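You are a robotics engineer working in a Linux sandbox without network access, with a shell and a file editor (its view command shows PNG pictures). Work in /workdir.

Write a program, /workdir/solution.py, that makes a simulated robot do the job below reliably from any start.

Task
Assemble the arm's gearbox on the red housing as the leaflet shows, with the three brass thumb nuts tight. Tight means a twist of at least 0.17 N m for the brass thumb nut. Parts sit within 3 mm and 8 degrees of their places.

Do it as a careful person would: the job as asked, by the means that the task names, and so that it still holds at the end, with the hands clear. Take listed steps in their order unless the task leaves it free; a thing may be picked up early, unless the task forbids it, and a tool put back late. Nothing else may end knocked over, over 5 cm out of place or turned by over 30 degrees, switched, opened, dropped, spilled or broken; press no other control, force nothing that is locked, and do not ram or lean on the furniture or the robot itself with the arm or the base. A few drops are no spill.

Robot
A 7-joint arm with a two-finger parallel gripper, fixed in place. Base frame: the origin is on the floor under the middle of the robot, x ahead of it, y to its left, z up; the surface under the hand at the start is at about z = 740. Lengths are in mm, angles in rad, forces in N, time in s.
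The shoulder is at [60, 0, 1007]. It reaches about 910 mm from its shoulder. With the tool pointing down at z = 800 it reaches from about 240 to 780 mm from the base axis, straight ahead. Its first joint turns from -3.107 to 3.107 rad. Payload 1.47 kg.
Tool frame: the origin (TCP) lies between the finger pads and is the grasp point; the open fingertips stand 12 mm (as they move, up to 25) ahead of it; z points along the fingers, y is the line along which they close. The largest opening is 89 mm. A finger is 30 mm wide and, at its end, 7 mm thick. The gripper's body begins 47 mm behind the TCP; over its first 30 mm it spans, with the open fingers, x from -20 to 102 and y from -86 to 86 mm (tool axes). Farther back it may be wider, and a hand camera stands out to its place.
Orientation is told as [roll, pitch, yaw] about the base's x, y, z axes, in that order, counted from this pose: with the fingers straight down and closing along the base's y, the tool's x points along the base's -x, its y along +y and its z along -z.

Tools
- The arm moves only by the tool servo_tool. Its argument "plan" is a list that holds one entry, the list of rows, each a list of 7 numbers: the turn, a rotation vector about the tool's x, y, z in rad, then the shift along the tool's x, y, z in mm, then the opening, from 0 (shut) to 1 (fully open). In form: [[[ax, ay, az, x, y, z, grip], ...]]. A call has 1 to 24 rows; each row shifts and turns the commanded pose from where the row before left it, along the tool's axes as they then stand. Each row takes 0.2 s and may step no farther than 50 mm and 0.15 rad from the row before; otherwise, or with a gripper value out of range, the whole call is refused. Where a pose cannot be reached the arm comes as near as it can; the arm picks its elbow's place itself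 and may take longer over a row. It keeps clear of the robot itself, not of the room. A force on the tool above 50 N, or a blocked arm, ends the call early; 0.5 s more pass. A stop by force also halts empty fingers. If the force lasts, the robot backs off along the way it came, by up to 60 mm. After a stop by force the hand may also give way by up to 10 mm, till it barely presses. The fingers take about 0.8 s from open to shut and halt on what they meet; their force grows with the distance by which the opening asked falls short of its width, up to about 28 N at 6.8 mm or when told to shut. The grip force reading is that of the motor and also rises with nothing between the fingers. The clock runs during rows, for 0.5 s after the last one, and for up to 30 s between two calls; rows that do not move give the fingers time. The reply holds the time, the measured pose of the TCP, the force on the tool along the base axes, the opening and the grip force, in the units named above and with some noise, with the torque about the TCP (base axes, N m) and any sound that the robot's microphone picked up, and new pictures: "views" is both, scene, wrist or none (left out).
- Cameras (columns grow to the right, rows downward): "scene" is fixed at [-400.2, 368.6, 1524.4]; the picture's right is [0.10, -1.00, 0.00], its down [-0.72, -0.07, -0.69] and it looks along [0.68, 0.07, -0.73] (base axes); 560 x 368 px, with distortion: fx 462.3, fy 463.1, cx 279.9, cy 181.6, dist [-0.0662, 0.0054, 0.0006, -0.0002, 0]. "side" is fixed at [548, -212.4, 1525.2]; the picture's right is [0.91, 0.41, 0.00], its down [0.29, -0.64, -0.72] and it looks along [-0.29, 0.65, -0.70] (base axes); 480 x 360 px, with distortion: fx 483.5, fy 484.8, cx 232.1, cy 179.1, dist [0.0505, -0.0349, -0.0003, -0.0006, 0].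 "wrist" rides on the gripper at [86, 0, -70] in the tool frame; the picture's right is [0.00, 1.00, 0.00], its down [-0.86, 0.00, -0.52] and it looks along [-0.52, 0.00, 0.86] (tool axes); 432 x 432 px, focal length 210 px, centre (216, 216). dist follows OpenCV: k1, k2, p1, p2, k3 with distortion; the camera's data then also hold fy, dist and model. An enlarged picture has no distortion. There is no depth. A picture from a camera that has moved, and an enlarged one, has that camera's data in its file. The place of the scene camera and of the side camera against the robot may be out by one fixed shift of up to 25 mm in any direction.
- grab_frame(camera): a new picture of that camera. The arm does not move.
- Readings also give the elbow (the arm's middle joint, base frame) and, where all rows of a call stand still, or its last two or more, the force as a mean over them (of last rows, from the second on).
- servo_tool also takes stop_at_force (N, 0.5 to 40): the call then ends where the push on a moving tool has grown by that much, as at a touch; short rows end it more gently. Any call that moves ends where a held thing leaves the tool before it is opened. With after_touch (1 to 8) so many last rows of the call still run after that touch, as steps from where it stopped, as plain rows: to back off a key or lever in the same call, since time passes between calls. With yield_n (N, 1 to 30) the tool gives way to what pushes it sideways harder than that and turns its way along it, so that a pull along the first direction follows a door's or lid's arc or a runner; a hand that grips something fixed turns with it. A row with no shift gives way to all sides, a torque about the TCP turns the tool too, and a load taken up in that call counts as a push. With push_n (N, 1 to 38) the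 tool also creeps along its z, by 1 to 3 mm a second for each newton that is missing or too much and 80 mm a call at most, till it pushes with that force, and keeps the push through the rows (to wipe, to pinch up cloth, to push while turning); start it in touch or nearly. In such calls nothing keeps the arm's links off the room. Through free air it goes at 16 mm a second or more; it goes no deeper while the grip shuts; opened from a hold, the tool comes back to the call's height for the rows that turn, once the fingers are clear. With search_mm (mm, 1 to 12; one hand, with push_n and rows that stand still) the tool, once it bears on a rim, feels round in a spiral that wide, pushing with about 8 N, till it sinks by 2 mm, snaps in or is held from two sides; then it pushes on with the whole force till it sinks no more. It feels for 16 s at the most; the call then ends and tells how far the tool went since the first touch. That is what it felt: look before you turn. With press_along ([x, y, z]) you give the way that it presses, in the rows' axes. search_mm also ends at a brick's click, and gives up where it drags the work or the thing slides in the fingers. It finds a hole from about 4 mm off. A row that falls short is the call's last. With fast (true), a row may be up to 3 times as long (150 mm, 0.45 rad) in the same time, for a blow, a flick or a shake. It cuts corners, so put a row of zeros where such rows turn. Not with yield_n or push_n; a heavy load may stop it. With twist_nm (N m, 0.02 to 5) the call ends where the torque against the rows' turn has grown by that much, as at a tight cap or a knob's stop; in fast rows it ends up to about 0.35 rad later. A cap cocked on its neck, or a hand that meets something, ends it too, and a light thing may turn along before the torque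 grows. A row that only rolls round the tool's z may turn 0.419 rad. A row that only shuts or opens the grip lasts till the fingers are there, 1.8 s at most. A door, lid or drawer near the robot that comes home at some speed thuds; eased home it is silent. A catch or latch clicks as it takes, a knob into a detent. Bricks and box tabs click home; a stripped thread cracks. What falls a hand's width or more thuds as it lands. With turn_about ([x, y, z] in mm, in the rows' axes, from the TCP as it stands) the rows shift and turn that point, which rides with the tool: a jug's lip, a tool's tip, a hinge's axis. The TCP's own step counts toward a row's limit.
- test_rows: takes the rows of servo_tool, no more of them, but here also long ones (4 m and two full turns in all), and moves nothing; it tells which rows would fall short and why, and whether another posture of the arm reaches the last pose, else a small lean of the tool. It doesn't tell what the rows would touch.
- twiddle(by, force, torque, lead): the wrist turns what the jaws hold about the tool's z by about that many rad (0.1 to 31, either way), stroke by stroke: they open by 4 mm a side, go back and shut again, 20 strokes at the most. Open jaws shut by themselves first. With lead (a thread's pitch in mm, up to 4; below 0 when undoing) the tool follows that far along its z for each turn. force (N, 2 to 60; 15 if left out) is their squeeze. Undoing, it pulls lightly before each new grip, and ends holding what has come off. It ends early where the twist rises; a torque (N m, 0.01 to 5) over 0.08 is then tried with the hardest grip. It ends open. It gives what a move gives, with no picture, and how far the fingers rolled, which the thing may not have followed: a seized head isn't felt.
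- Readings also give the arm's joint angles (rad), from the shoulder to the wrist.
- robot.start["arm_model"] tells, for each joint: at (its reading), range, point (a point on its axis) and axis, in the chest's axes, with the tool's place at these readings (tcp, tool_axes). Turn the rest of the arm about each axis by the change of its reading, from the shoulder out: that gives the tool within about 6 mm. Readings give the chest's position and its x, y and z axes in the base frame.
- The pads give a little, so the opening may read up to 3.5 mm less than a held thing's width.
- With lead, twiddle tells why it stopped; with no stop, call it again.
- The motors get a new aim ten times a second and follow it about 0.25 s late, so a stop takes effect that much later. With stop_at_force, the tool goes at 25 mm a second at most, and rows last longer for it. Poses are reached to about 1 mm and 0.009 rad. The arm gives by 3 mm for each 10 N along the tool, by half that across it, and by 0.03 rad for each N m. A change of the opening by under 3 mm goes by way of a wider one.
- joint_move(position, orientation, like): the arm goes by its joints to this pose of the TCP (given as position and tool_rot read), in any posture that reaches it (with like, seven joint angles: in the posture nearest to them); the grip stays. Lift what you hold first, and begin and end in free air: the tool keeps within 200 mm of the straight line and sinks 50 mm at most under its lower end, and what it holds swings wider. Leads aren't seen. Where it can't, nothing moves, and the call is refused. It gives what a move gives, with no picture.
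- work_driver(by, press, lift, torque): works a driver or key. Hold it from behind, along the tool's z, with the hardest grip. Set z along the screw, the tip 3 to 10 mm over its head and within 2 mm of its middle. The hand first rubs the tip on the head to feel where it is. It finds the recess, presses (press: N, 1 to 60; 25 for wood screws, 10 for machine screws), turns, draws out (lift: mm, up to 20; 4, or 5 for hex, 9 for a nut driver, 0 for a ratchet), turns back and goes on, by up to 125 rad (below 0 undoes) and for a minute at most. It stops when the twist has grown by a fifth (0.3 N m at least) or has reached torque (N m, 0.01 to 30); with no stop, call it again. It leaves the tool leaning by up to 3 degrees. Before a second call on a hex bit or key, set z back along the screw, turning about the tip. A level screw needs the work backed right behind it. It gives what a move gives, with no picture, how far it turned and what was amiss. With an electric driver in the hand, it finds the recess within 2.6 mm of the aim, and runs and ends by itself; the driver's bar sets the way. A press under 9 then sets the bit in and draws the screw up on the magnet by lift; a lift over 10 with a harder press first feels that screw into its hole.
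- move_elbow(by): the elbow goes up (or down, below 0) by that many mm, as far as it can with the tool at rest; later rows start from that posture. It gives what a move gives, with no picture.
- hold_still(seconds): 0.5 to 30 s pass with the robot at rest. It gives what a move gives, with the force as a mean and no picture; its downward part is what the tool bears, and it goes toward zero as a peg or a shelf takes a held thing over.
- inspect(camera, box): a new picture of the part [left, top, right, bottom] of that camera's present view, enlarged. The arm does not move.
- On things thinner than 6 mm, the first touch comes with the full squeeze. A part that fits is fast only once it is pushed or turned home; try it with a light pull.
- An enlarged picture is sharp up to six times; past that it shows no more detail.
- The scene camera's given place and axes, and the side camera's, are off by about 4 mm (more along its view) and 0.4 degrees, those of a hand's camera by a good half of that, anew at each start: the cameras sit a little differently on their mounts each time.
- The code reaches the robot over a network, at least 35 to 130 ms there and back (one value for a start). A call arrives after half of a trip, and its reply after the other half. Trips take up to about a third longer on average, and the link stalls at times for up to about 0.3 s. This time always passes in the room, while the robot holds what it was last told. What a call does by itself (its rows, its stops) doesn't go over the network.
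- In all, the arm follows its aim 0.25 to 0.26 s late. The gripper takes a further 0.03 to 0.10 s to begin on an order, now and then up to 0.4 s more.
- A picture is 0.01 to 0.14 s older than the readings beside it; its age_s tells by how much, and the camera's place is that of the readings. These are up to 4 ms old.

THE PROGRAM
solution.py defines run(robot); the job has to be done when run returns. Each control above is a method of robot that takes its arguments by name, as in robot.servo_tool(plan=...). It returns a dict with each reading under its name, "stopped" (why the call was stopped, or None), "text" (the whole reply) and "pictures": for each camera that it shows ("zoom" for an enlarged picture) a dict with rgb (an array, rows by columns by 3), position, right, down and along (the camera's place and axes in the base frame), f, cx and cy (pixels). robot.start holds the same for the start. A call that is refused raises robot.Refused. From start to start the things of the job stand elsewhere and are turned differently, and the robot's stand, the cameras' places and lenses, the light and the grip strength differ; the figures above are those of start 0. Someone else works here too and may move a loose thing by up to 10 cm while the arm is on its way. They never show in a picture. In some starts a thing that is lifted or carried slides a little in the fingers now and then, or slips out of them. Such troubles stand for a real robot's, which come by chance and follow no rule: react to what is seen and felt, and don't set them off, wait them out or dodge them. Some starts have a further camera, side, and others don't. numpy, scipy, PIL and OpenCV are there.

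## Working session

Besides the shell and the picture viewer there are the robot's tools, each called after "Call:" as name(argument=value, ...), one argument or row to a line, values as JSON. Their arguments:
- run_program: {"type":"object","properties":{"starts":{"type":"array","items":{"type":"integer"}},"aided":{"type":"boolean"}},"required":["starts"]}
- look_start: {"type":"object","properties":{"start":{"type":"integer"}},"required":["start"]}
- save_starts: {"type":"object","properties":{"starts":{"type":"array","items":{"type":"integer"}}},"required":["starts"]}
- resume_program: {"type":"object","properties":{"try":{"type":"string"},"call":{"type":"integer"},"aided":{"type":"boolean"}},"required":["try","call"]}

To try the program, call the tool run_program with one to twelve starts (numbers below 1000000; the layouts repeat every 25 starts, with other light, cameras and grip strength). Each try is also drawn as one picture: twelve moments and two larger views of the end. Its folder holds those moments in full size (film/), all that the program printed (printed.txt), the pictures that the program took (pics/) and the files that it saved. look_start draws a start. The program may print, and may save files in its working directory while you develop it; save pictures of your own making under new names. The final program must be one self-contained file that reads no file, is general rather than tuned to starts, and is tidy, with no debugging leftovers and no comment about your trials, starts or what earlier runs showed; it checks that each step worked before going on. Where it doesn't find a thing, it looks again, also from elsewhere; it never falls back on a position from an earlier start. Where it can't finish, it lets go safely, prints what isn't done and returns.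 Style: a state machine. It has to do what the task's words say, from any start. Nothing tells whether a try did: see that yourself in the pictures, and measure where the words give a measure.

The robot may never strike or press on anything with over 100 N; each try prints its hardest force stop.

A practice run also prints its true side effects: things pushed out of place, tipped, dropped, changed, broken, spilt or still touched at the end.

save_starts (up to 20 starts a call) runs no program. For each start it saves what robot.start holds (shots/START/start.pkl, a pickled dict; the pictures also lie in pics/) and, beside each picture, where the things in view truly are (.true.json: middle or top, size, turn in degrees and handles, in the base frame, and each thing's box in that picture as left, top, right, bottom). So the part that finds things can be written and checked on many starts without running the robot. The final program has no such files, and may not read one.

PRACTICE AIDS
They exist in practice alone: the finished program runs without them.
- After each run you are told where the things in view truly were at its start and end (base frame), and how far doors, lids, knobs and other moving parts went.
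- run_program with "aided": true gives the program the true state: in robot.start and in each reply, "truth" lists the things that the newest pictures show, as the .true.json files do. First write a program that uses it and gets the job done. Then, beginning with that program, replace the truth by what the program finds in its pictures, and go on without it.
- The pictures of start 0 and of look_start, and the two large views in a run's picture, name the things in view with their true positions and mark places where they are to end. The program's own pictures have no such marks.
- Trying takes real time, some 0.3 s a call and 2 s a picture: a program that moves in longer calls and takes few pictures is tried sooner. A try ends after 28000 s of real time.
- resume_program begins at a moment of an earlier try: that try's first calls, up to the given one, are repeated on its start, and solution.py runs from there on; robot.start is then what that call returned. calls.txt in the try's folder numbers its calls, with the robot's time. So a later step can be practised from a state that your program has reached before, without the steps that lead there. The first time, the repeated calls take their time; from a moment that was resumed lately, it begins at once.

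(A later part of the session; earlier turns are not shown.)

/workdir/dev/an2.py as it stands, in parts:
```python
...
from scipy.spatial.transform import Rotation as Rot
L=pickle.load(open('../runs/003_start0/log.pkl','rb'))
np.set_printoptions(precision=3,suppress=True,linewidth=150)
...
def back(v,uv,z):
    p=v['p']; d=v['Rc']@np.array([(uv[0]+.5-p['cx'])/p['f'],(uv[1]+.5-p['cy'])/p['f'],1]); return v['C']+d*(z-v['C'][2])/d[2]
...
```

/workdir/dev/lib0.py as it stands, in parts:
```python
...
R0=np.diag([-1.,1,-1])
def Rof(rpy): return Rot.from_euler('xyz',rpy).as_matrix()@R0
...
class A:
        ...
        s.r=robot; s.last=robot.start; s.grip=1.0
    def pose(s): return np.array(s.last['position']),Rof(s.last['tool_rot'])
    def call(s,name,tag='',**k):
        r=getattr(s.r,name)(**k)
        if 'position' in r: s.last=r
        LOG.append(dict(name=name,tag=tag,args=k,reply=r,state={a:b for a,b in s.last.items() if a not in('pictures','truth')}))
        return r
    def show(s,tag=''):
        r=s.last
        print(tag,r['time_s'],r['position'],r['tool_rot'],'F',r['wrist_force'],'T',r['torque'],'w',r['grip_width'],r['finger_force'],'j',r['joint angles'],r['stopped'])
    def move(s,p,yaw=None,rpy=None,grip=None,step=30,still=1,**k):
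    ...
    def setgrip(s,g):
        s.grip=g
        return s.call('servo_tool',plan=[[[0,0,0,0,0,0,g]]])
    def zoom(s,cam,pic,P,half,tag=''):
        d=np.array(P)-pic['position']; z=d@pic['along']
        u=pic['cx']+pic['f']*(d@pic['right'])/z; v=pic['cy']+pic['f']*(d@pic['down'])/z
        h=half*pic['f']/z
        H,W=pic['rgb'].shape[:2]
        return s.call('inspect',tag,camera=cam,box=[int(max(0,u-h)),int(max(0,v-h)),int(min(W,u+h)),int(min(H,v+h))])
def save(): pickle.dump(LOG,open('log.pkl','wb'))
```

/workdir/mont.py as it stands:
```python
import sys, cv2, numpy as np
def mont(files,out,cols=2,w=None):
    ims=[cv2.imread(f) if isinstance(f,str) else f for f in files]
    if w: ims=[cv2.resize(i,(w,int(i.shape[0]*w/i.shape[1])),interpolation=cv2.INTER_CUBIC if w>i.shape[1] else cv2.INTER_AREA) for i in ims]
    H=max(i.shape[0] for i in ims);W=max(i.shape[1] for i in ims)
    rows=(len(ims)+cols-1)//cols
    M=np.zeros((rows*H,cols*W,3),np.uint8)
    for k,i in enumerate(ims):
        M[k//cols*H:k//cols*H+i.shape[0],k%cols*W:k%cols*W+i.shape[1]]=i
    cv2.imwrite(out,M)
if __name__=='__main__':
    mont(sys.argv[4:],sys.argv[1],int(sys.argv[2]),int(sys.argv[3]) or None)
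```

```bash
cd /workdir/dev; cat >> an2.py <<'E'
obs=[]
for v in V:
    P=np.array([back(v,b,830)[:2] for b,a in v['b']]); c=P[np.argmin(np.linalg.norm(P-[268,480],axis=1))]
    for (b,a),q in zip(v['b'],P):
        r=np.linalg.norm(q-c); an=np.arctan2(*(q-c)[::-1])
        if r<5: obs.append((v,b,-1))
        elif r<46: obs.append((v,b,int(round((an-0.11)/(2*np.pi/7)))%7))
Rm0=np.array([[0,1,0],[-.8561,0,-.5168],[-.5168,0,.8561]]).T
for mode in ('tool','cam'):
  for off in (0.5,0):
    def res(x):
        out=[]
        for v,b,k in obs:
            P=np.array([x[0],x[1],x[5]]) if k<0 else np.array([x[0]+x[4]*np.cos(x[3]+k*2*np.pi/7),x[1]+x[4]*np.sin(x[3]+k*2*np.pi/7),x[2]])
            if mode=='tool': R=v['R'];C=v['t']+R@np.array([85.6,0,-70.5])
            else: R=v['Rc']@Rm0.T;C=v['C']
            C=C+R@np.array([x[6],x[7],0]); Rc=R@Rm0@Rot.from_rotvec(x[8:11]).as_matrix()
            d=Rc.T@(P-C); p=v['p']
            out+=[p['f']*d[0]/d[2]+p['cx']-off-b[0],p['f']*d[1]/d[2]+p['cy']-off-b[1]]
        return np.array(out)
    s=least_squares(res,[268,480,830,.11,42,830,0,0,0,0,0],loss='soft_l1',f_scale=0.5)
    print(mode,off,s.x,np.std(s.fun))
E
python3 an2.py | tail -4
```

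```text
tool 0.5 [267.037 479.502 810.5     0.1    47.689 812.968   2.375   2.772   0.006  -0.008   0.008] 0.3848151502996613
tool 0 [267.045 479.55  810.7     0.094  47.61  813.15    2.278   3.121   0.005  -0.01    0.013] 0.38685528874715297
cam 0.5 [268.065 478.877 816.706   0.21   45.824 818.981  -0.053  -4.028   0.007   0.051  -0.084] 0.4563278258406198
cam 0 [268.066 478.921 816.813   0.204  45.775 819.072  -0.077  -3.68    0.006   0.049  -0.079] 0.4561003591441098
```

```bash
cd /workdir/dev; cat > e2.py <<'E'
def look(a,P,yaw,dist,elev,tag,halves,tilt=None):
    # camera at distance dist from P; the ray makes angle elev with the vertical, heading yaw
    if tilt is None: tilt=0
    R=Rot.from_euler('z',yaw).as_matrix()@Rot.from_euler('y',tilt).as_matrix()@R0
    d=np.array([np.cos(yaw)*np.sin(elev),np.sin(yaw)*np.sin(elev),-np.cos(elev)])
    C=np.array(P)-d*dist
    t=C-R@np.array([85.6,0,-70.5])
    assert t[2]>790,t
    a.move(t,rpy=[0,tilt,yaw],step=45); a.show(tag)
    pic=a.call('grab_frame',tag,camera='wrist')['pictures']['wrist']
    for h in halves: a.zoom('wrist',pic,P,h,tag+'z%d'%h)
def run(robot):
    a=A(robot); H=np.array([267,479.5,810])
    try:
        a.move([275,480,1000],0.0)
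        for yaw,dist,el,tilt in [(0,150,0,0),(0,170,0.5,0),(0,260,0.1,0),(0,300,0.6,0),(-1.5,150,0.0,0.3),(-1.5,170,0.5,-0.2),(-1.5,260,0.0,0),(-3,150,0.0,0),(-3,170,0.5,0),(-3,200,0.2,0.3),(-1.5,200,0.2,0),(0,220,0.8,-0.3),(0.5,190,0.3,0)]:
            look(a,H,yaw,dist,el,'H',[80,15],tilt)
        for nm,P,h in [('cam',[407,456,752],16),('disc',[201,387,752],50),('flange',[337,199,770],45),('cover',[561,309,750],75),('bear',[218,809,752],22),('nut',[128,652,754],18),('roll',[26,596,755],18)]:
            t=a.pose()[0]; a.move([t[0],t[1],930],0.7); a.move([P[0],P[1],930],0.7)
            if nm=='cam': vs=[(0.7,170,0,0),(-0.8,170,0.2,0)]
            elif nm=='bear': vs=[(0.9,130,0,0),(0.9,160,0.6,0)]
            elif nm=='disc': vs=[(0.7,180,0,0),(-0.8,170,0.5,0),(-2.3,180,0.3,0)]
            else: vs=[(0.7,150,0,0),(0.7,190,0.7,0),(-0.8,150,0.3,0)]
            for yaw,dist,el,tilt in vs: look(a,P,yaw,dist,el,nm,[h],tilt)
            if nm=='flange':
                a.move([330,280,900],-0.8)
                look(a,[337,199,760],-0.8,260,1.1,nm,[h],-0.4)
        t=a.pose()[0]; a.move([t[0],t[1],930],0.0)
        a.move([267,479.5,930],0.0); a.setgrip(0)
        for nm,xy,z in [('shaft',[267,479.5],860),('plate',[267,479.5-22],860),('stud',[267-62*np.cos(0.22),479.5+62*np.sin(0.22)],900)]:
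            a.move([*xy,900],0.0);a.move([*xy,z],0.0)
            a.move([*xy,800],0.0,step=4,stop_at_force=3); a.show('touch '+nm)
            a.move([*xy,900],0.0)
    finally: save()
E
cat lib0.py e2.py > ../solution.py
```

```text
(no output)
```

Call:
run_program(
  starts=[0],
)

```text
start 0: the program crashed; ended at 85 s after 103 calls; force stops 0; side effects: none; picture: runs/004_start0/film.png
truly, at the start (base frame, mm): brass cam middle [407.0, 456.0, 746.0], turned 179.0 degrees; ball bearing middle [218.0, 809.0, 746.0], turned -153.0 degrees; lobed disc middle [201.0, 387.0, 749.0], turned -58.0 degrees; roller middle [285.0, 325.0, 750.0], turned 87.0 degrees; roller middle [110.0, 562.0, 750.0], turned -140.0 degrees; roller middle [2.0, 534.0, 750.0], turned 69.0 degrees; roller middle [107.0, 491.0, 750.0], turned 129.0 degrees; roller middle [96.0, 388.0, 750.0], turned 36.0 degrees; roller middle [196.0, 662.0, 750.0], turned -154.0 degrees; roller middle [26.0, 596.0, 750.0], turned -93.0 degrees; output flange middle [337.0, 199.0, 764.0], turned -99.0 degrees; spoked cover middle [561.0, 309.0, 748.0], turned 66.0 degrees; brass thumb nut middle [287.0, 572.0, 747.0], turned 126.0 degrees; brass thumb nut middle [128.0, 652.0, 747.0], turned -21.0 degrees; brass thumb nut middle [188.0, 595.0, 747.0], turned 5.0 degrees
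truly, at the end (base frame, mm): brass cam middle [407.0, 456.0, 746.0], turned 179.0 degrees; ball bearing middle [218.0, 809.0, 746.0], turned -153.0 degrees; lobed disc middle [201.0, 387.0, 749.0], turned -58.0 degrees; roller middle [285.0, 325.0, 750.0], turned 87.0 degrees; roller middle [110.0, 562.0, 750.0], turned -140.0 degrees; roller middle [2.0, 534.0, 750.0], turned 69.0 degrees; roller middle [107.0, 491.0, 750.0], turned 129.0 degrees; roller middle [96.0, 388.0, 750.0], turned 36.0 degrees; roller middle [196.0, 662.0, 750.0], turned -154.0 degrees; roller middle [26.0, 596.0, 750.0], turned -93.0 degrees; output flange middle [337.0, 199.0, 764.0], turned -99.0 degrees; spoked cover middle [561.0, 309.0, 748.0], turned 66.0 degrees; brass thumb nut middle [287.0, 572.0, 747.0], turned 126.0 degrees; brass thumb nut middle [128.0, 652.0, 747.0], turned -21.0 degrees; brass thumb nut middle [188.0, 595.0, 747.0], turned 5.0 degrees; leaflet middle [496.0, 720.0, 873.0], turned -44.0 degrees
truly, parts that move: teal mailer left inner wall turns from 90 (shut) to 0 (open) degrees: -0 at the start, -0 to -0 on the way, -0 at the end; teal mailer left lid wing turns from 90 (shut) to 0 (open) degrees: 0 at the start, 0 to 0 on the way, 0 at the end
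nge 59.1 [403.3, 256.6, 851.6] [0.002, 0.0, 0.7] F [-0.6, -0.3, -0.7] T [0.01, -0.02, 0.01] w 89.0 0.0 j [2.452, -0.164, -1.803, 2.354, -0.232, 0.761, -3.026] None
flange 60.7 [310.2, 175.7, 843.6] [-0.003, -0.002, 0.698] F [0.2, -0.2, -0.2] T [0.02, 0.01, -0.04] w 89.0 0.1 j [1.511, -0.564, -0.953, 2.752, -0.627, 0.845, -2.754] None
flange 63.7 [364.7, 168.6, 842.6] [-0.002, 0.002, -0.798] F [0.2, -0.2, 0.5] T [0.02, -0.05, -0.01] w 89.0 0.0 j [1.319, -0.281, -0.836, 2.637, -0.314, 0.723, -1.6] None
flange 66.9 [247.0, 286.8, 845.9] [-0.004, -0.401, -0.803] F [0.3, -0.8, 0.5] T [0.01, -0.02, -0.05] w 89.0 0.1 j [1.506, -0.098, -0.312, 2.527, -0.49, 0.948, -0.803] None
cover 74.7 [619.8, 358.0, 840.5] [-0.004, 0.002, 0.703] F [-0.3, -0.1, -0.2] T [-0.06, -0.03, 0.0] w 89.0 0.1 j [3.061, -1.401, -1.587, 1.147, -1.412, 1.628, -2.773] None
cover 76.1 [534.1, 284.3, 825.4] [0.002, 0.0, 0.698] F [-0.5, 0.2, -0.3] T [0.01, -0.06, 0.0] w 89.0 0.1 j [2.637, -1.393, -1.541, 1.773, -1.389, 1.562, -2.569] None
cover 79.2 [590.0, 279.3, 824.3] [0.002, -0.004, -0.801] F [0.1, -0.1, 0.2] T [0.02, 0.0, 0.02] w 89.0 0.1 j [2.726, -1.333, -1.634, 1.562, -1.337, 1.513, -1.21] None
bear 85.1 [489.3, 422.9, 930.4] [-0.002, -0.004, 0.697] F [0.3, -0.1, -0.2] T [-0.01, -0.02, -0.03] w 89.0 0.0 j [3.065, -1.101, -1.628, 1.428, -1.101, 1.583, -2.498] None
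Traceback (most recent call last):
  File "solution.py", line 64, in run
    for yaw,dist,el,tilt in vs: look(a,P,yaw,dist,el,nm,[h],tilt)
                                ~~~~^^^^^^^^^^^^^^^^^^^^^^^^^^^^^
  File "solution.py", line 51, in look
    for h in halves: a.zoom('wrist',pic,P,h,tag+'z%d'%h)
                     ~~~~~~^^^^^^^^^^^^^^^^^^^^^^^^^^^^^
  File "solution.py", line 39, in zoom
    return s.call('inspect',tag,camera=cam,box=[int(max(0,u-h)),int(max(0,v-h)),int(min(W,u+h)),int(min(H,v+h))])
           ~~~~~~^^^^^^^^^^^^^^^^^^^^^^^^^^^^^^^^^^^^^^^^^^^^^^^^^^^^^^^^^^^^^^^^^^^^^^^^^^^^^^^^^^^^^^^^^^^^^^^^
  File "solution.py", line 11, in call
    r=getattr(s.r,name)(**k)
Refused: 555 is not a number from 0 to 432
```

```bash
cd /workdir; grep -E '^(H|cam|disc|flange|cover)' runs/004_start0/printed.txt | sed -E 's/F \[.* j /j /' | cut -c1-190; cd dev; python3 - <<'E'
import pickle,sys;sys.path.insert(0,'..')
from mont import mont
L=pickle.load(open('../runs/004_start0/log.pkl','rb'))
ims=[e['reply']['pictures']['zoom']['rgb'][...,::-1] for e in L if e['name']=='inspect' and not e['tag'].startswith('H')]
mont(ims,'/tmp/a.png',4)
ims=[e['reply']['pictures']['zoom']['rgb'][...,::-1] for e in L if e['name']=='inspect' and e['tag']=='Hz80']
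mont(ims[:12],'/tmp/b.png',4,360)
E
```

```text
H 3.7 [353.3, 478.3, 891.1] [-0.002, 0.002, 0.0] j [1.21, 0.382, -0.215, 1.773, 0.096, 0.997, -2.185] None
H 5.0 [270.3, 480.7, 889.2] [0.0, 0.0, 0.0] j [1.304, 0.265, -0.155, 1.943, 0.051, 0.937, -2.019] None
H 6.6 [328.2, 481.2, 998.6] [0.002, 0.0, 0.0] j [1.206, 0.258, -0.166, 1.628, 0.045, 1.258, -2.11] None
H 8.3 [182.8, 477.8, 986.2] [0.0, -0.002, 0.0] j [1.344, 0.066, -0.024, 1.908, 0.0, 1.168, -1.822] None
H 11.4 [270.7, 420.8, 865.0] [0.0, 0.302, -1.501] j [1.18, 0.021, -0.105, 2.423, 0.367, 0.469, -0.876] None
H 13.1 [268.6, 463.4, 908.2] [-0.003, -0.201, -1.502] j [1.257, 0.323, -0.082, 1.775, -0.065, 1.229, -0.435] None
H 14.7 [271.9, 393.7, 999.5] [0.002, -0.002, -1.496] j [1.183, -0.094, -0.101, 2.051, -0.012, 1.185, -0.559] None
H 17.8 [182.1, 467.4, 889.1] [-0.001, 0.003, -3.0] j [1.265, 0.134, 0.051, 2.115, -0.012, 0.888, 1.183] None
H 19.1 [263.7, 479.0, 888.4] [-0.003, -0.003, -3.0] j [1.232, 0.251, -0.07, 1.96, 0.028, 0.929, 1.007] None
H 20.6 [244.7, 476.8, 913.6] [0.0, 0.3, -3.002] j [1.374, 0.119, -0.08, 2.105, -0.361, 0.827, 1.388] None
H 23.8 [271.9, 433.0, 936.0] [0.001, 0.0, -1.501] j [1.161, 0.072, -0.045, 2.049, 0.003, 1.019, -0.527] None
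H 26.9 [211.3, 479.0, 920.4] [0.0, -0.3, 0.007] j [1.23, 0.119, 0.15, 2.07, -0.391, 0.932, -1.538] None
H 28.8 [293.0, 494.8, 921.8] [0.0, 0.004, 0.499] j [1.087, 0.298, 0.049, 1.792, -0.014, 1.054, -2.499] None
cam 33.5 [473.6, 512.0, 850.5] [0.002, -0.002, 0.702] j [0.887, 0.764, 0.005, 1.272, -0.002, 1.103, -2.951] None
cam 36.6 [440.8, 418.7, 848.8] [-0.002, 0.002, -0.808] j [1.072, 0.464, -0.274, 1.792, 0.157, 0.909, -1.606] None
disc 43.6 [264.0, 442.1, 859.4] [-0.005, 0.005, 0.698] j [1.107, 0.197, 0.033, 2.124, -0.014, 0.826, -2.691] None
disc 46.6 [205.3, 384.7, 833.3] [0.009, 0.004, -0.796] j [1.187, 0.021, 0.023, 2.447, 0.0, 0.665, -1.136] None
disc 49.7 [179.9, 362.9, 853.0] [0.003, -0.004, -2.3] j [1.14, -0.106, 0.113, 2.517, 0.014, 0.735, 0.4] None
flange 59.1 [403.3, 256.6, 851.6] [0.002, 0.0, 0.7] j [2.452, -0.164, -1.803, 2.354, -0.232, 0.761, -3.026] None
flange 60.7 [310.2, 175.7, 843.6] [-0.003, -0.002, 0.698] j [1.511, -0.564, -0.953, 2.752, -0.627, 0.845, -2.754] None
flange 63.7 [364.7, 168.6, 842.6] [-0.002, 0.002, -0.798] j [1.319, -0.281, -0.836, 2.637, -0.314, 0.723, -1.6] None
flange 66.9 [247.0, 286.8, 845.9] [-0.004, -0.401, -0.803] j [1.506, -0.098, -0.312, 2.527, -0.49, 0.948, -0.803] None
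cover 74.7 [619.8, 358.0, 840.5] [-0.004, 0.002, 0.703] j [3.061, -1.401, -1.587, 1.147, -1.412, 1.628, -2.773] None
cover 76.1 [534.1, 284.3, 825.4] [0.002, 0.0, 0.698] j [2.637, -1.393, -1.541, 1.773, -1.389, 1.562, -2.569] None
cover 79.2 [590.0, 279.3, 824.3] [0.002, -0.004, -0.801] j [2.726, -1.333, -1.634, 1.562, -1.337, 1.513, -1.21] None
```

View /tmp/a.png

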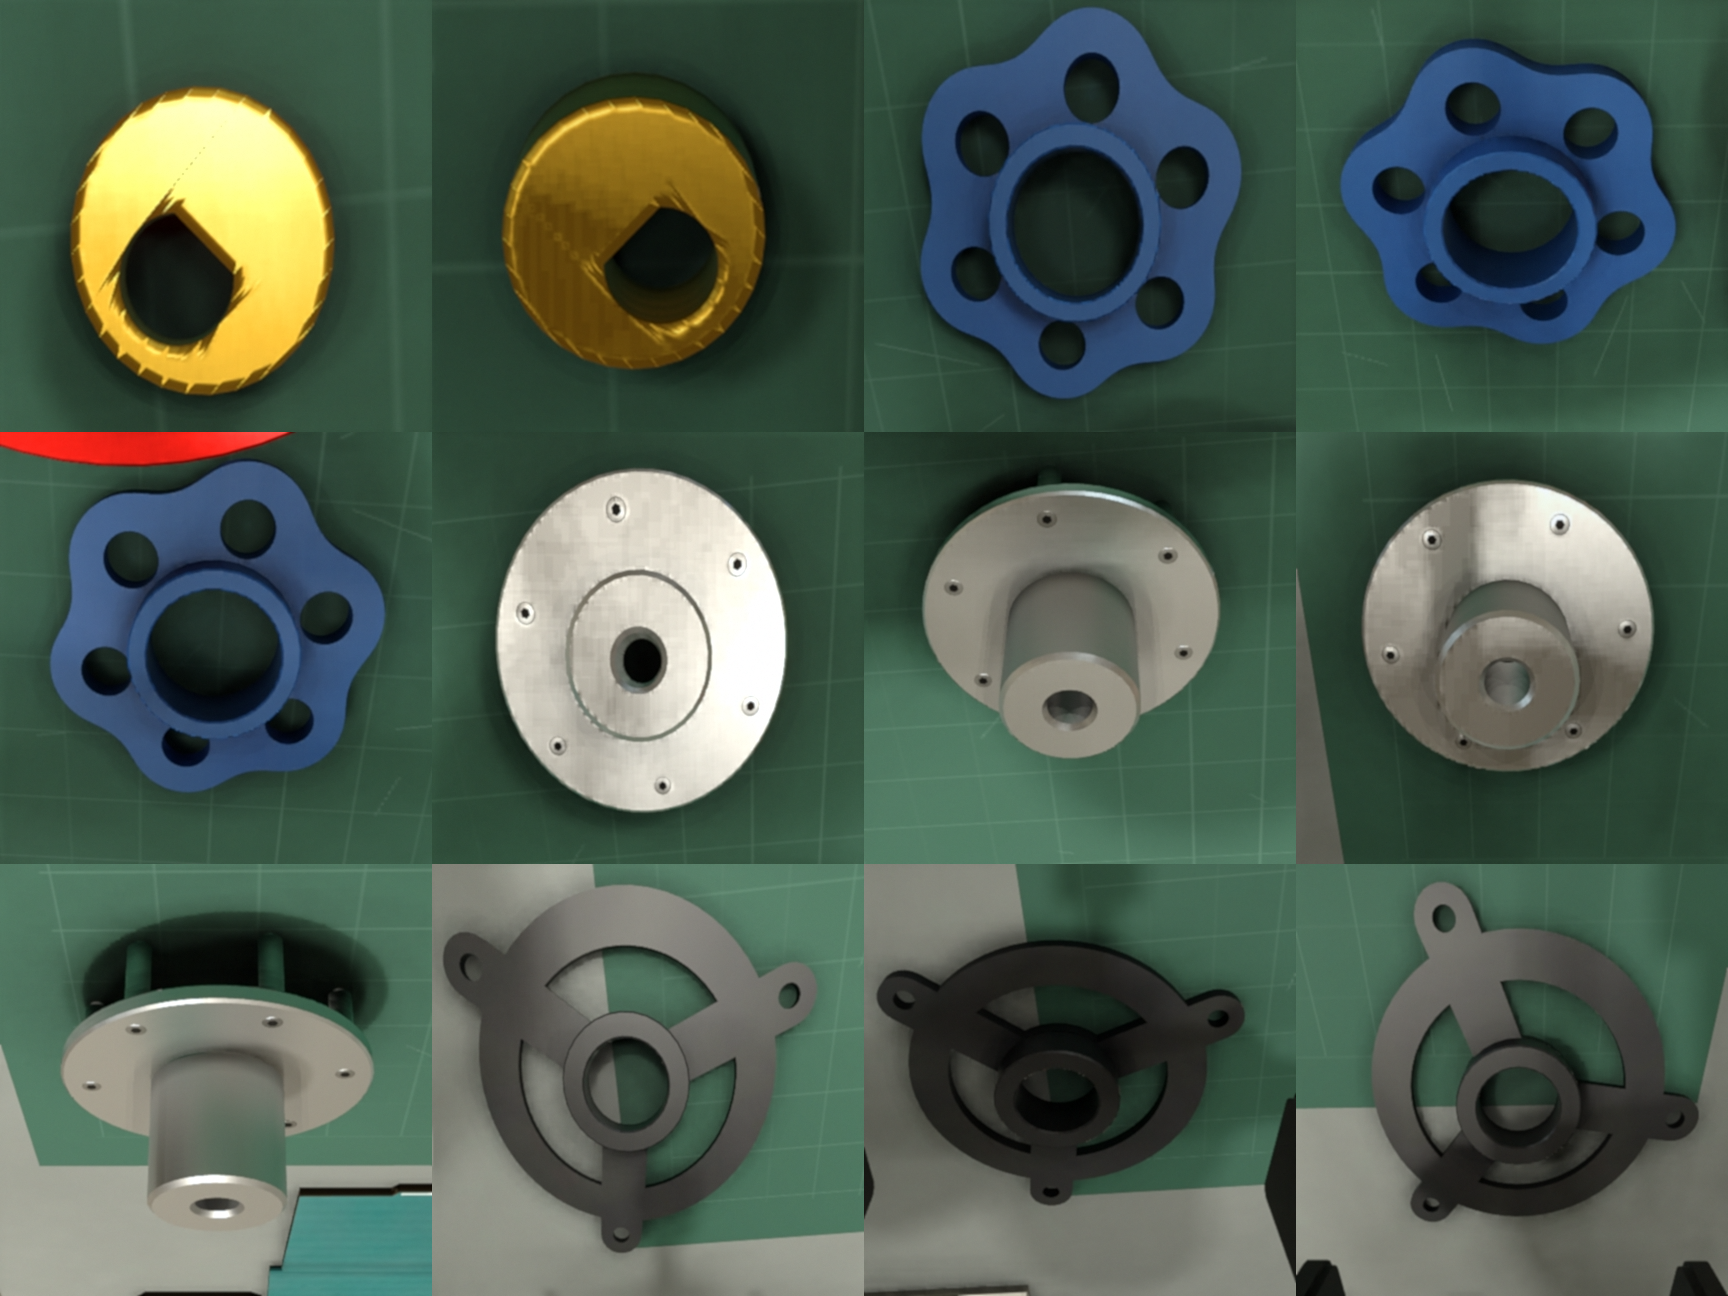

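View /tmp/b.png

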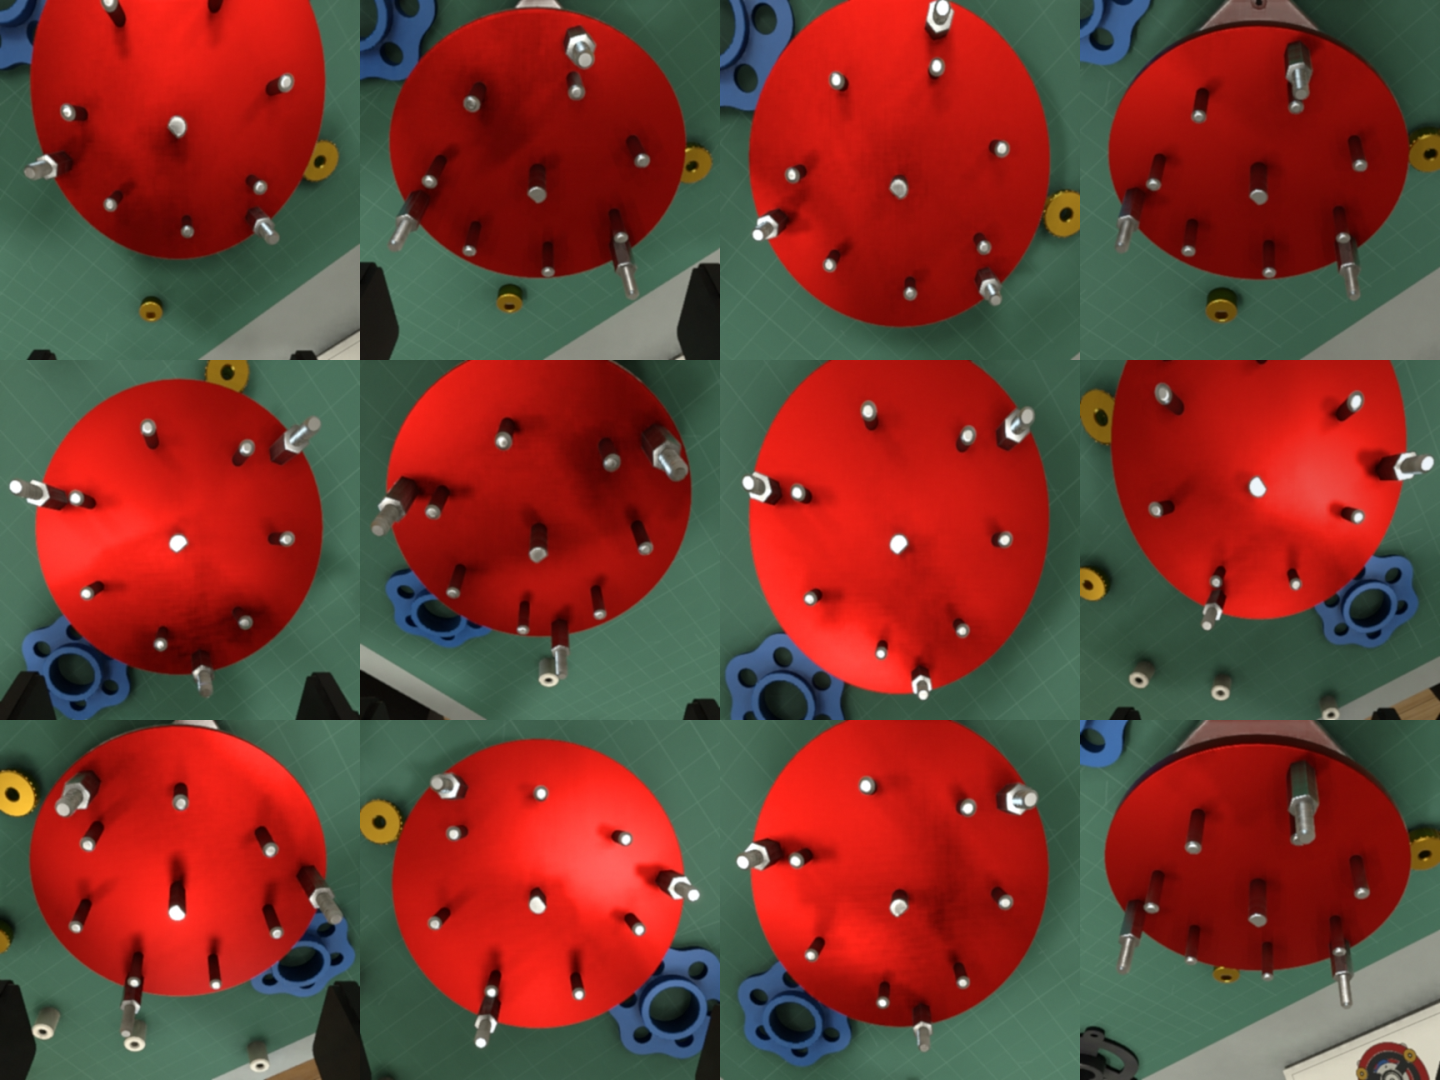

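```bash
cd /workdir/dev; cat > vis0.py <<'E'
import pickle,numpy as np,cv2,sys
sys.path.insert(0,'/workdir')
from mont import mont
from lib0 import Rof
from scipy.optimize import least_squares
from scipy.spatial.transform import Rotation as Rot
from scipy.ndimage import map_coordinates,gaussian_filter1d
np.set_printoptions(precision=3,suppress=True,linewidth=170)
Rm0=np.array([[0,1,0],[-.8561,0,-.5168],[-.5168,0,.8561]]).T
Rm0=Rot.from_matrix(Rm0).as_matrix()
class V:
    def __init__(s,e,mode='tool'):
        p=list(e['reply']['pictures'].values())[0]; st=e['state']; s.p=p; s.rgb=p['rgb']; s.f,s.cx,s.cy=p['f'],p['cx']-.5,p['cy']-.5
        s.t=np.array(st['position']); s.R=Rof(st['tool_rot']); s.mode=mode; s.tag=e['tag']
        s.Rr=Rot.from_matrix(np.array([p['right'],p['down'],p['along']]).T).as_matrix()@Rm0.T; s.tr=p['position']-s.Rr@np.array([85.6,0,-70.5])
        s.cal(np.zeros(6))
    def cal(s,c):
        R,t={'tool':(s.R,s.t),'cam':(s.Rr,s.tr),'mix':(s.Rr,s.t)}[s.mode]
        s.C=t+R@(np.array([85.6,0,-70.5])+c[:3]); s.Rc=R@Rm0@Rot.from_rotvec(c[3:6]).as_matrix()
    def proj(s,P):
        d=(P-s.C)@s.Rc; return np.stack([s.f*d[...,0]/d[...,2]+s.cx,s.f*d[...,1]/d[...,2]+s.cy],-1)
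    def back(s,uv,z):
        d=np.stack([(uv[...,0]-s.cx)/s.f,(uv[...,1]-s.cy)/s.f,np.ones(uv.shape[:-1])],-1)@s.Rc.T
        return s.C+d*((z-s.C[2])/d[...,2])[...,None]
    def sample(s,P,im=None):
        uv=s.proj(P).astype(np.float32); im=s.rgb.astype(np.float32) if im is None else im
        return cv2.remap(im,uv[...,0],uv[...,1],cv2.INTER_LINEAR,borderMode=cv2.BORDER_CONSTANT,borderValue=(np.nan,)*3)
    def top(s,c,half,z,res):
        g=np.arange(-half,half+1e-6,res); X,Y=np.meshgrid(c[0]+g,c[1]-g)
        return np.nan_to_num(s.sample(np.stack([X,Y,np.full_like(X,z)],-1))).astype(np.uint8)
    def edges(s,P,N,reach,fn,step=None):
        step=step or reach/20; g=np.arange(-reach,reach+1e-6,step)
        pr=fn(s.sample(P[:,None]+g[None,:,None]*N[:,None]))
        d=np.nan_to_num(-gaussian_filter1d(pr,1.5,axis=1,order=1))
        k=np.clip(d.argmax(1),1,len(g)-2); i=np.arange(len(P)); a,b,c=d[i,k-1],d[i,k],d[i,k+1]
        o=g[k]+step*np.clip(0.5*(a-c)/(a-2*b+c-1e-9),-1,1)
        return P+o[:,None]*N,b/step,np.isfinite(pr).all(1)
def circ(c,r,z,n=72):
    a=np.arange(n)*2*np.pi/n; N=np.stack([np.cos(a),np.sin(a),0*a],1); return np.array([c[0],c[1],z])+r*N,N
def load(run,pred,mode='tool'):
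    return [V(e,mode) for e in pickle.load(open(f'/workdir/runs/{run}/log.pkl','rb')) if 'pictures' in e['reply'] and e['reply']['pictures'] and pred(e['tag'])]
E
cat > an3.py <<'E'
from vis0 import *
for mode in ('tool','cam','mix'):
    Vs=load('004_start0',lambda t:t=='Hz80',mode)+load('003_start0',lambda t:t=='Hz',mode)
    x=np.array([267,479.5,812,.1,47,814,795,75, 2,2,0,0,0,0.])
    for it,reach in enumerate([8,3,1.5,1.5]):
        obs=[]
        for v in Vs:
            v.cal(x[8:])
            P,N=circ(x[:2],x[7],x[6],90)
            Q,st,ok=v.edges(P,N,reach,lambda c:c[...,0]-c[...,1])
            ok&=(((P-v.C)*N).sum(1)>5)&(st>30)
            im=v.rgb.astype(float)
            g=((im[...,1]>0.55*im[...,0])&(im[...,1]>50)).astype(np.uint8)
            n,lab,stt,c=cv2.connectedComponentsWithStats(g); B=[]
            for k in range(-1,7):
                Pk=np.array([x[0],x[1],x[5]]) if k<0 else np.array([x[0]+x[4]*np.cos(x[3]+k*2*np.pi/7),x[1]+x[4]*np.sin(x[3]+k*2*np.pi/7),x[2]])
                d=np.linalg.norm(v.back(c,Pk[2])-Pk,axis=1); j=d.argmin()
                if d[j]<reach and 40<stt[j,4]<900: B.append((k,c[j]))
            obs.append((v,v.proj(Q[ok]),B))
        def res(x,sep=False):
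            o1=[];o2=[]
            for v,uv,B in obs:
                v.cal(x[8:]); o1.append(np.linalg.norm(v.back(uv,x[6])[:,:2]-x[:2],axis=1)-x[7])
                e=[]
                for k,b in B:
                    P=np.array([x[0],x[1],x[5]]) if k<0 else np.array([x[0]+x[4]*np.cos(x[3]+k*2*np.pi/7),x[1]+x[4]*np.sin(x[3]+k*2*np.pi/7),x[2]])
                    e.append((v.back(b,P[2])-P)[:2])
                o2.append(np.array(e).reshape(-1,2))
            if sep: return o1,o2
            return np.concatenate([.5*a for a in o1]+[a.ravel() for a in o2])
        s=least_squares(res,x,loss='soft_l1',f_scale=0.2,x_scale=[1,1,1,.01,1,1,1,1,1,1,1,.01,.01,.01]); x=s.x
    o1,o2=res(x,True)
    print(mode,x[:8],x[8:11],x[11:]*1000,'rim',np.median(np.abs(np.concatenate(o1))),'pin',np.median(np.abs(np.concatenate(o2))))
    print(np.array([np.median(a,0) for a in o2]).T)
    np.save(f'cal_{mode}.npy',x)
E
python3 an3.py
```

```text
tool [267.225 479.358 818.918   0.113  46.005 820.992 797.755  69.767] [ 1.303  1.855 -2.498] [ 0.194 -1.439 -3.21 ] rim 0.12651259171576612 pin 0.12967745964135702
[[ 0.074 -0.012 -0.04   0.181  0.12   0.151 -0.11  -0.078 -0.     0.107  0.022  0.528  0.037  0.177  0.131  0.008  0.014  0.229]
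 [ 0.017  0.109  0.196  0.008 -0.168  0.168 -0.062 -0.001 -0.055  0.079  0.318  0.02  -0.256  0.035  0.059  0.057  0.302 -0.124]]
cam [267.729 479.563 818.579   0.112  46.017 820.509 797.512  69.757] [ 1.521  1.937 -1.974] [-0.941 -2.085 -1.213] rim 0.1599267878718038 pin 0.14016653611615482
[[ 0.355  0.118  0.338 -0.18  -0.089 -0.052 -0.073  0.316 -0.349  0.066 -0.13   0.186 -0.054  0.171 -0.016  0.324  0.11   0.419]
 [ 0.248 -0.203 -0.025  0.325 -0.087 -0.022  0.041 -0.156 -0.04   0.096  0.089 -0.104 -0.234  0.238  0.019  0.1   -0.025 -0.137]]
mix [267.199 479.568 818.582   0.112  46.047 820.624 797.51   69.793] [ 1.563  1.877 -2.256] [-0.756 -1.673 -1.611] rim 0.1285413056186684 pin 0.11616640497101116
[[ 0.113  0.054  0.049  0.051  0.016  0.168 -0.175  0.061 -0.004  0.116  0.084  0.584  0.022  0.116  0.062 -0.068  0.098  0.286]
 [ 0.122  0.022  0.097  0.045 -0.145  0.101 -0.071  0.015 -0.107  0.057  0.319 -0.13  -0.246 -0.064  0.017 -0.003  0.171 -0.181]]
```

```bash
cd /workdir/dev; cat > an4.py <<'E'
from vis0 import *
x=np.load('cal_tool.npy'); cal=x[8:]
def L(pred):
    Vs=load('004_start0',pred)
    for v in Vs: v.cal(cal)
    return Vs
def fitc(Vs,c,r,z,fn,reach=(2,1,.5),free_z=True,sel=None,name=''):
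    p=np.array([c[0],c[1],r,z],float)
    for re in reach:
        obs=[]
        for v in Vs:
            P,N=circ(p[:2],p[2],p[3]); Q,st,ok=v.edges(P,N,re,fn); ok&=st>0.3*np.percentile(st,70)
            if sel: ok&=sel(((P-v.C)*N).sum(1))
            obs.append((v,v.proj(Q[ok])))
        f=lambda q:np.concatenate([np.linalg.norm(v.back(uv,q[3] if free_z else z)[:,:2]-q[:2],axis=1)-q[2] for v,uv in obs])
        s=least_squares(f,p,loss='cauchy',f_scale=.15);p=s.x
    print(name,p,np.median(np.abs(s.fun)).round(3)); return p
if __name__=='__main__':
    far=lambda d:d>-3; near=lambda d:d<3
    Vs=L(lambda t:t=='camz16'); p=fitc(Vs,[407,456],10,752,lambda c:c[...,0]-c[...,2],free_z=False,sel=far,name='cam')
    ims=[]
    def grid(v,c,half,z,st=2):
        res=half/300; im=v.top(c,half,z,res)[...,::-1].copy()
        for k in np.arange(-(half//st)*st,half,st):
            u=int(round(300+k/res)); 
            cv2.line(im,(u,296),(u,304),(0,0,255),1); cv2.line(im,(296,u),(304,u),(0,0,255),1)
        return im
    ims+=[grid(v,p[:2],12,752,1) for v in Vs]
    Vs=L(lambda t:t=='Hz15'); ims+=[grid(Vs[i],x[:2],6,822,1) for i in (0,1,4,8)]
    mont(ims,'/tmp/a.png',3,520)
    Vs=L(lambda t:t=='discz50'); bl=lambda c:c[...,2]-c[...,1]; gr=lambda c:c.sum(-1)
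    p=fitc(Vs,[201,387],15.3,758,lambda c:-gr(c),name='disc bore')
    fitc(Vs,p[:2],19,758,gr,name='disc hub')
    v=Vs[0]
    hs=[]
    for k in range(6):
        for a0 in (np.radians(-58),np.radians(-28)):
            a=a0+k*np.pi/3; c=p[:2]+26*np.array([np.cos(a),np.sin(a)])
            if bl(v.sample(np.array([[[*c,748]]])))[0,0]<10:
                q=fitc(Vs,c,6,748,lambda c:-gr(c),name='hole'); d=q[:2]-p[:2]; print('  ',np.linalg.norm(d),np.degrees(np.arctan2(d[1],d[0])))
    a=np.radians(np.arange(0,360,1.));N=np.stack([np.cos(a),np.sin(a),0*a],1)
    Q,st,ok=v.edges(np.array([*p[:2],748])+38*N,N,6,bl,.1); r=np.linalg.norm(Q[:,:2]-p[:2],axis=1)
    F=np.fft.rfft(r)/360; print('profile',F[0].real,[(2*abs(F[k]),np.degrees(-np.angle(F[k]))/k) for k in (1,6,12,18)],r.min(),r.max())
    Vs=L(lambda t:t=='flangez45')
    p=fitc(Vs[:3],[337,199],33,761,gr,reach=(4,2,1,.5),sel=far,name='flange plate')
    fitc(Vs[:3],p[:2],12,788,gr,name='flange hub',reach=(1.5,1,.5));fitc(Vs[:3],p[:2],4.5,788,lambda c:-gr(c),name='flange bore')
    ims=[grid(Vs[0],p[:2],40,p[3],5),grid(Vs[3],p[:2],40,740,5),grid(Vs[1],p[:2],40,788,5)]
    Vs=L(lambda t:t=='coverz75')
    p=fitc(Vs,[561,309],14,757,lambda c:-gr(c),reach=(4,2,1,.5),name='cover bore')
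    ims+=[grid(Vs[0],p[:2],75,745,5),grid(Vs[2],p[:2],75,745,5),grid(Vs[0],p[:2],25,757,5)]
    mont(ims,'/tmp/b.png',3,520)
E
python3 an4.py
```

```text
cam [407.021 455.928   9.97  752.   ] 0.072
disc bore [200.991 386.988  15.577 757.792] 0.115
disc hub [201.081 387.015  19.453 758.207] 0.132
hole [224.938 374.45    6.153 748.212] 0.071
   27.030835853989668 -27.634413626989698
hole [223.946 401.407   6.155 748.215] 0.06
   27.10850586325733 32.13508457928018
hole [200.137 414.017   6.151 748.267] 0.053
   27.042221746929744 91.80892461297991
hole [177.305 399.689   6.147 748.293] 0.066
   26.87585994405923 151.79848431035396
hole [178.298 372.686   6.167 748.024] 0.045
   26.82284671817055 -147.77889534399435
hole [202.122 360.085   6.15  748.1  ] 0.069
   26.927013017669033 -87.59149441369911
profile 37.924925385734184 [(np.float64(0.27490263594183456), np.float64(23.893348779213024)), (np.float64(3.0118622370526733), np.float64(-27.883347680775685)), (np.float64(0.25180910389857797), np.float64(-12.95458059058889)), (np.float64(0.04007649688330137), np.float64(1.824849823086307))] 34.479059834033265 40.955919899046386
flange plate [337.301 198.988  32.53  760.171] 0.076
flange hub [337.335 199.01   13.009 788.265] 0.056
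flange bore [336.735 199.48    4.741 787.949] 0.17
cover bore [559.61  308.637  14.578 758.728] 0.254
```

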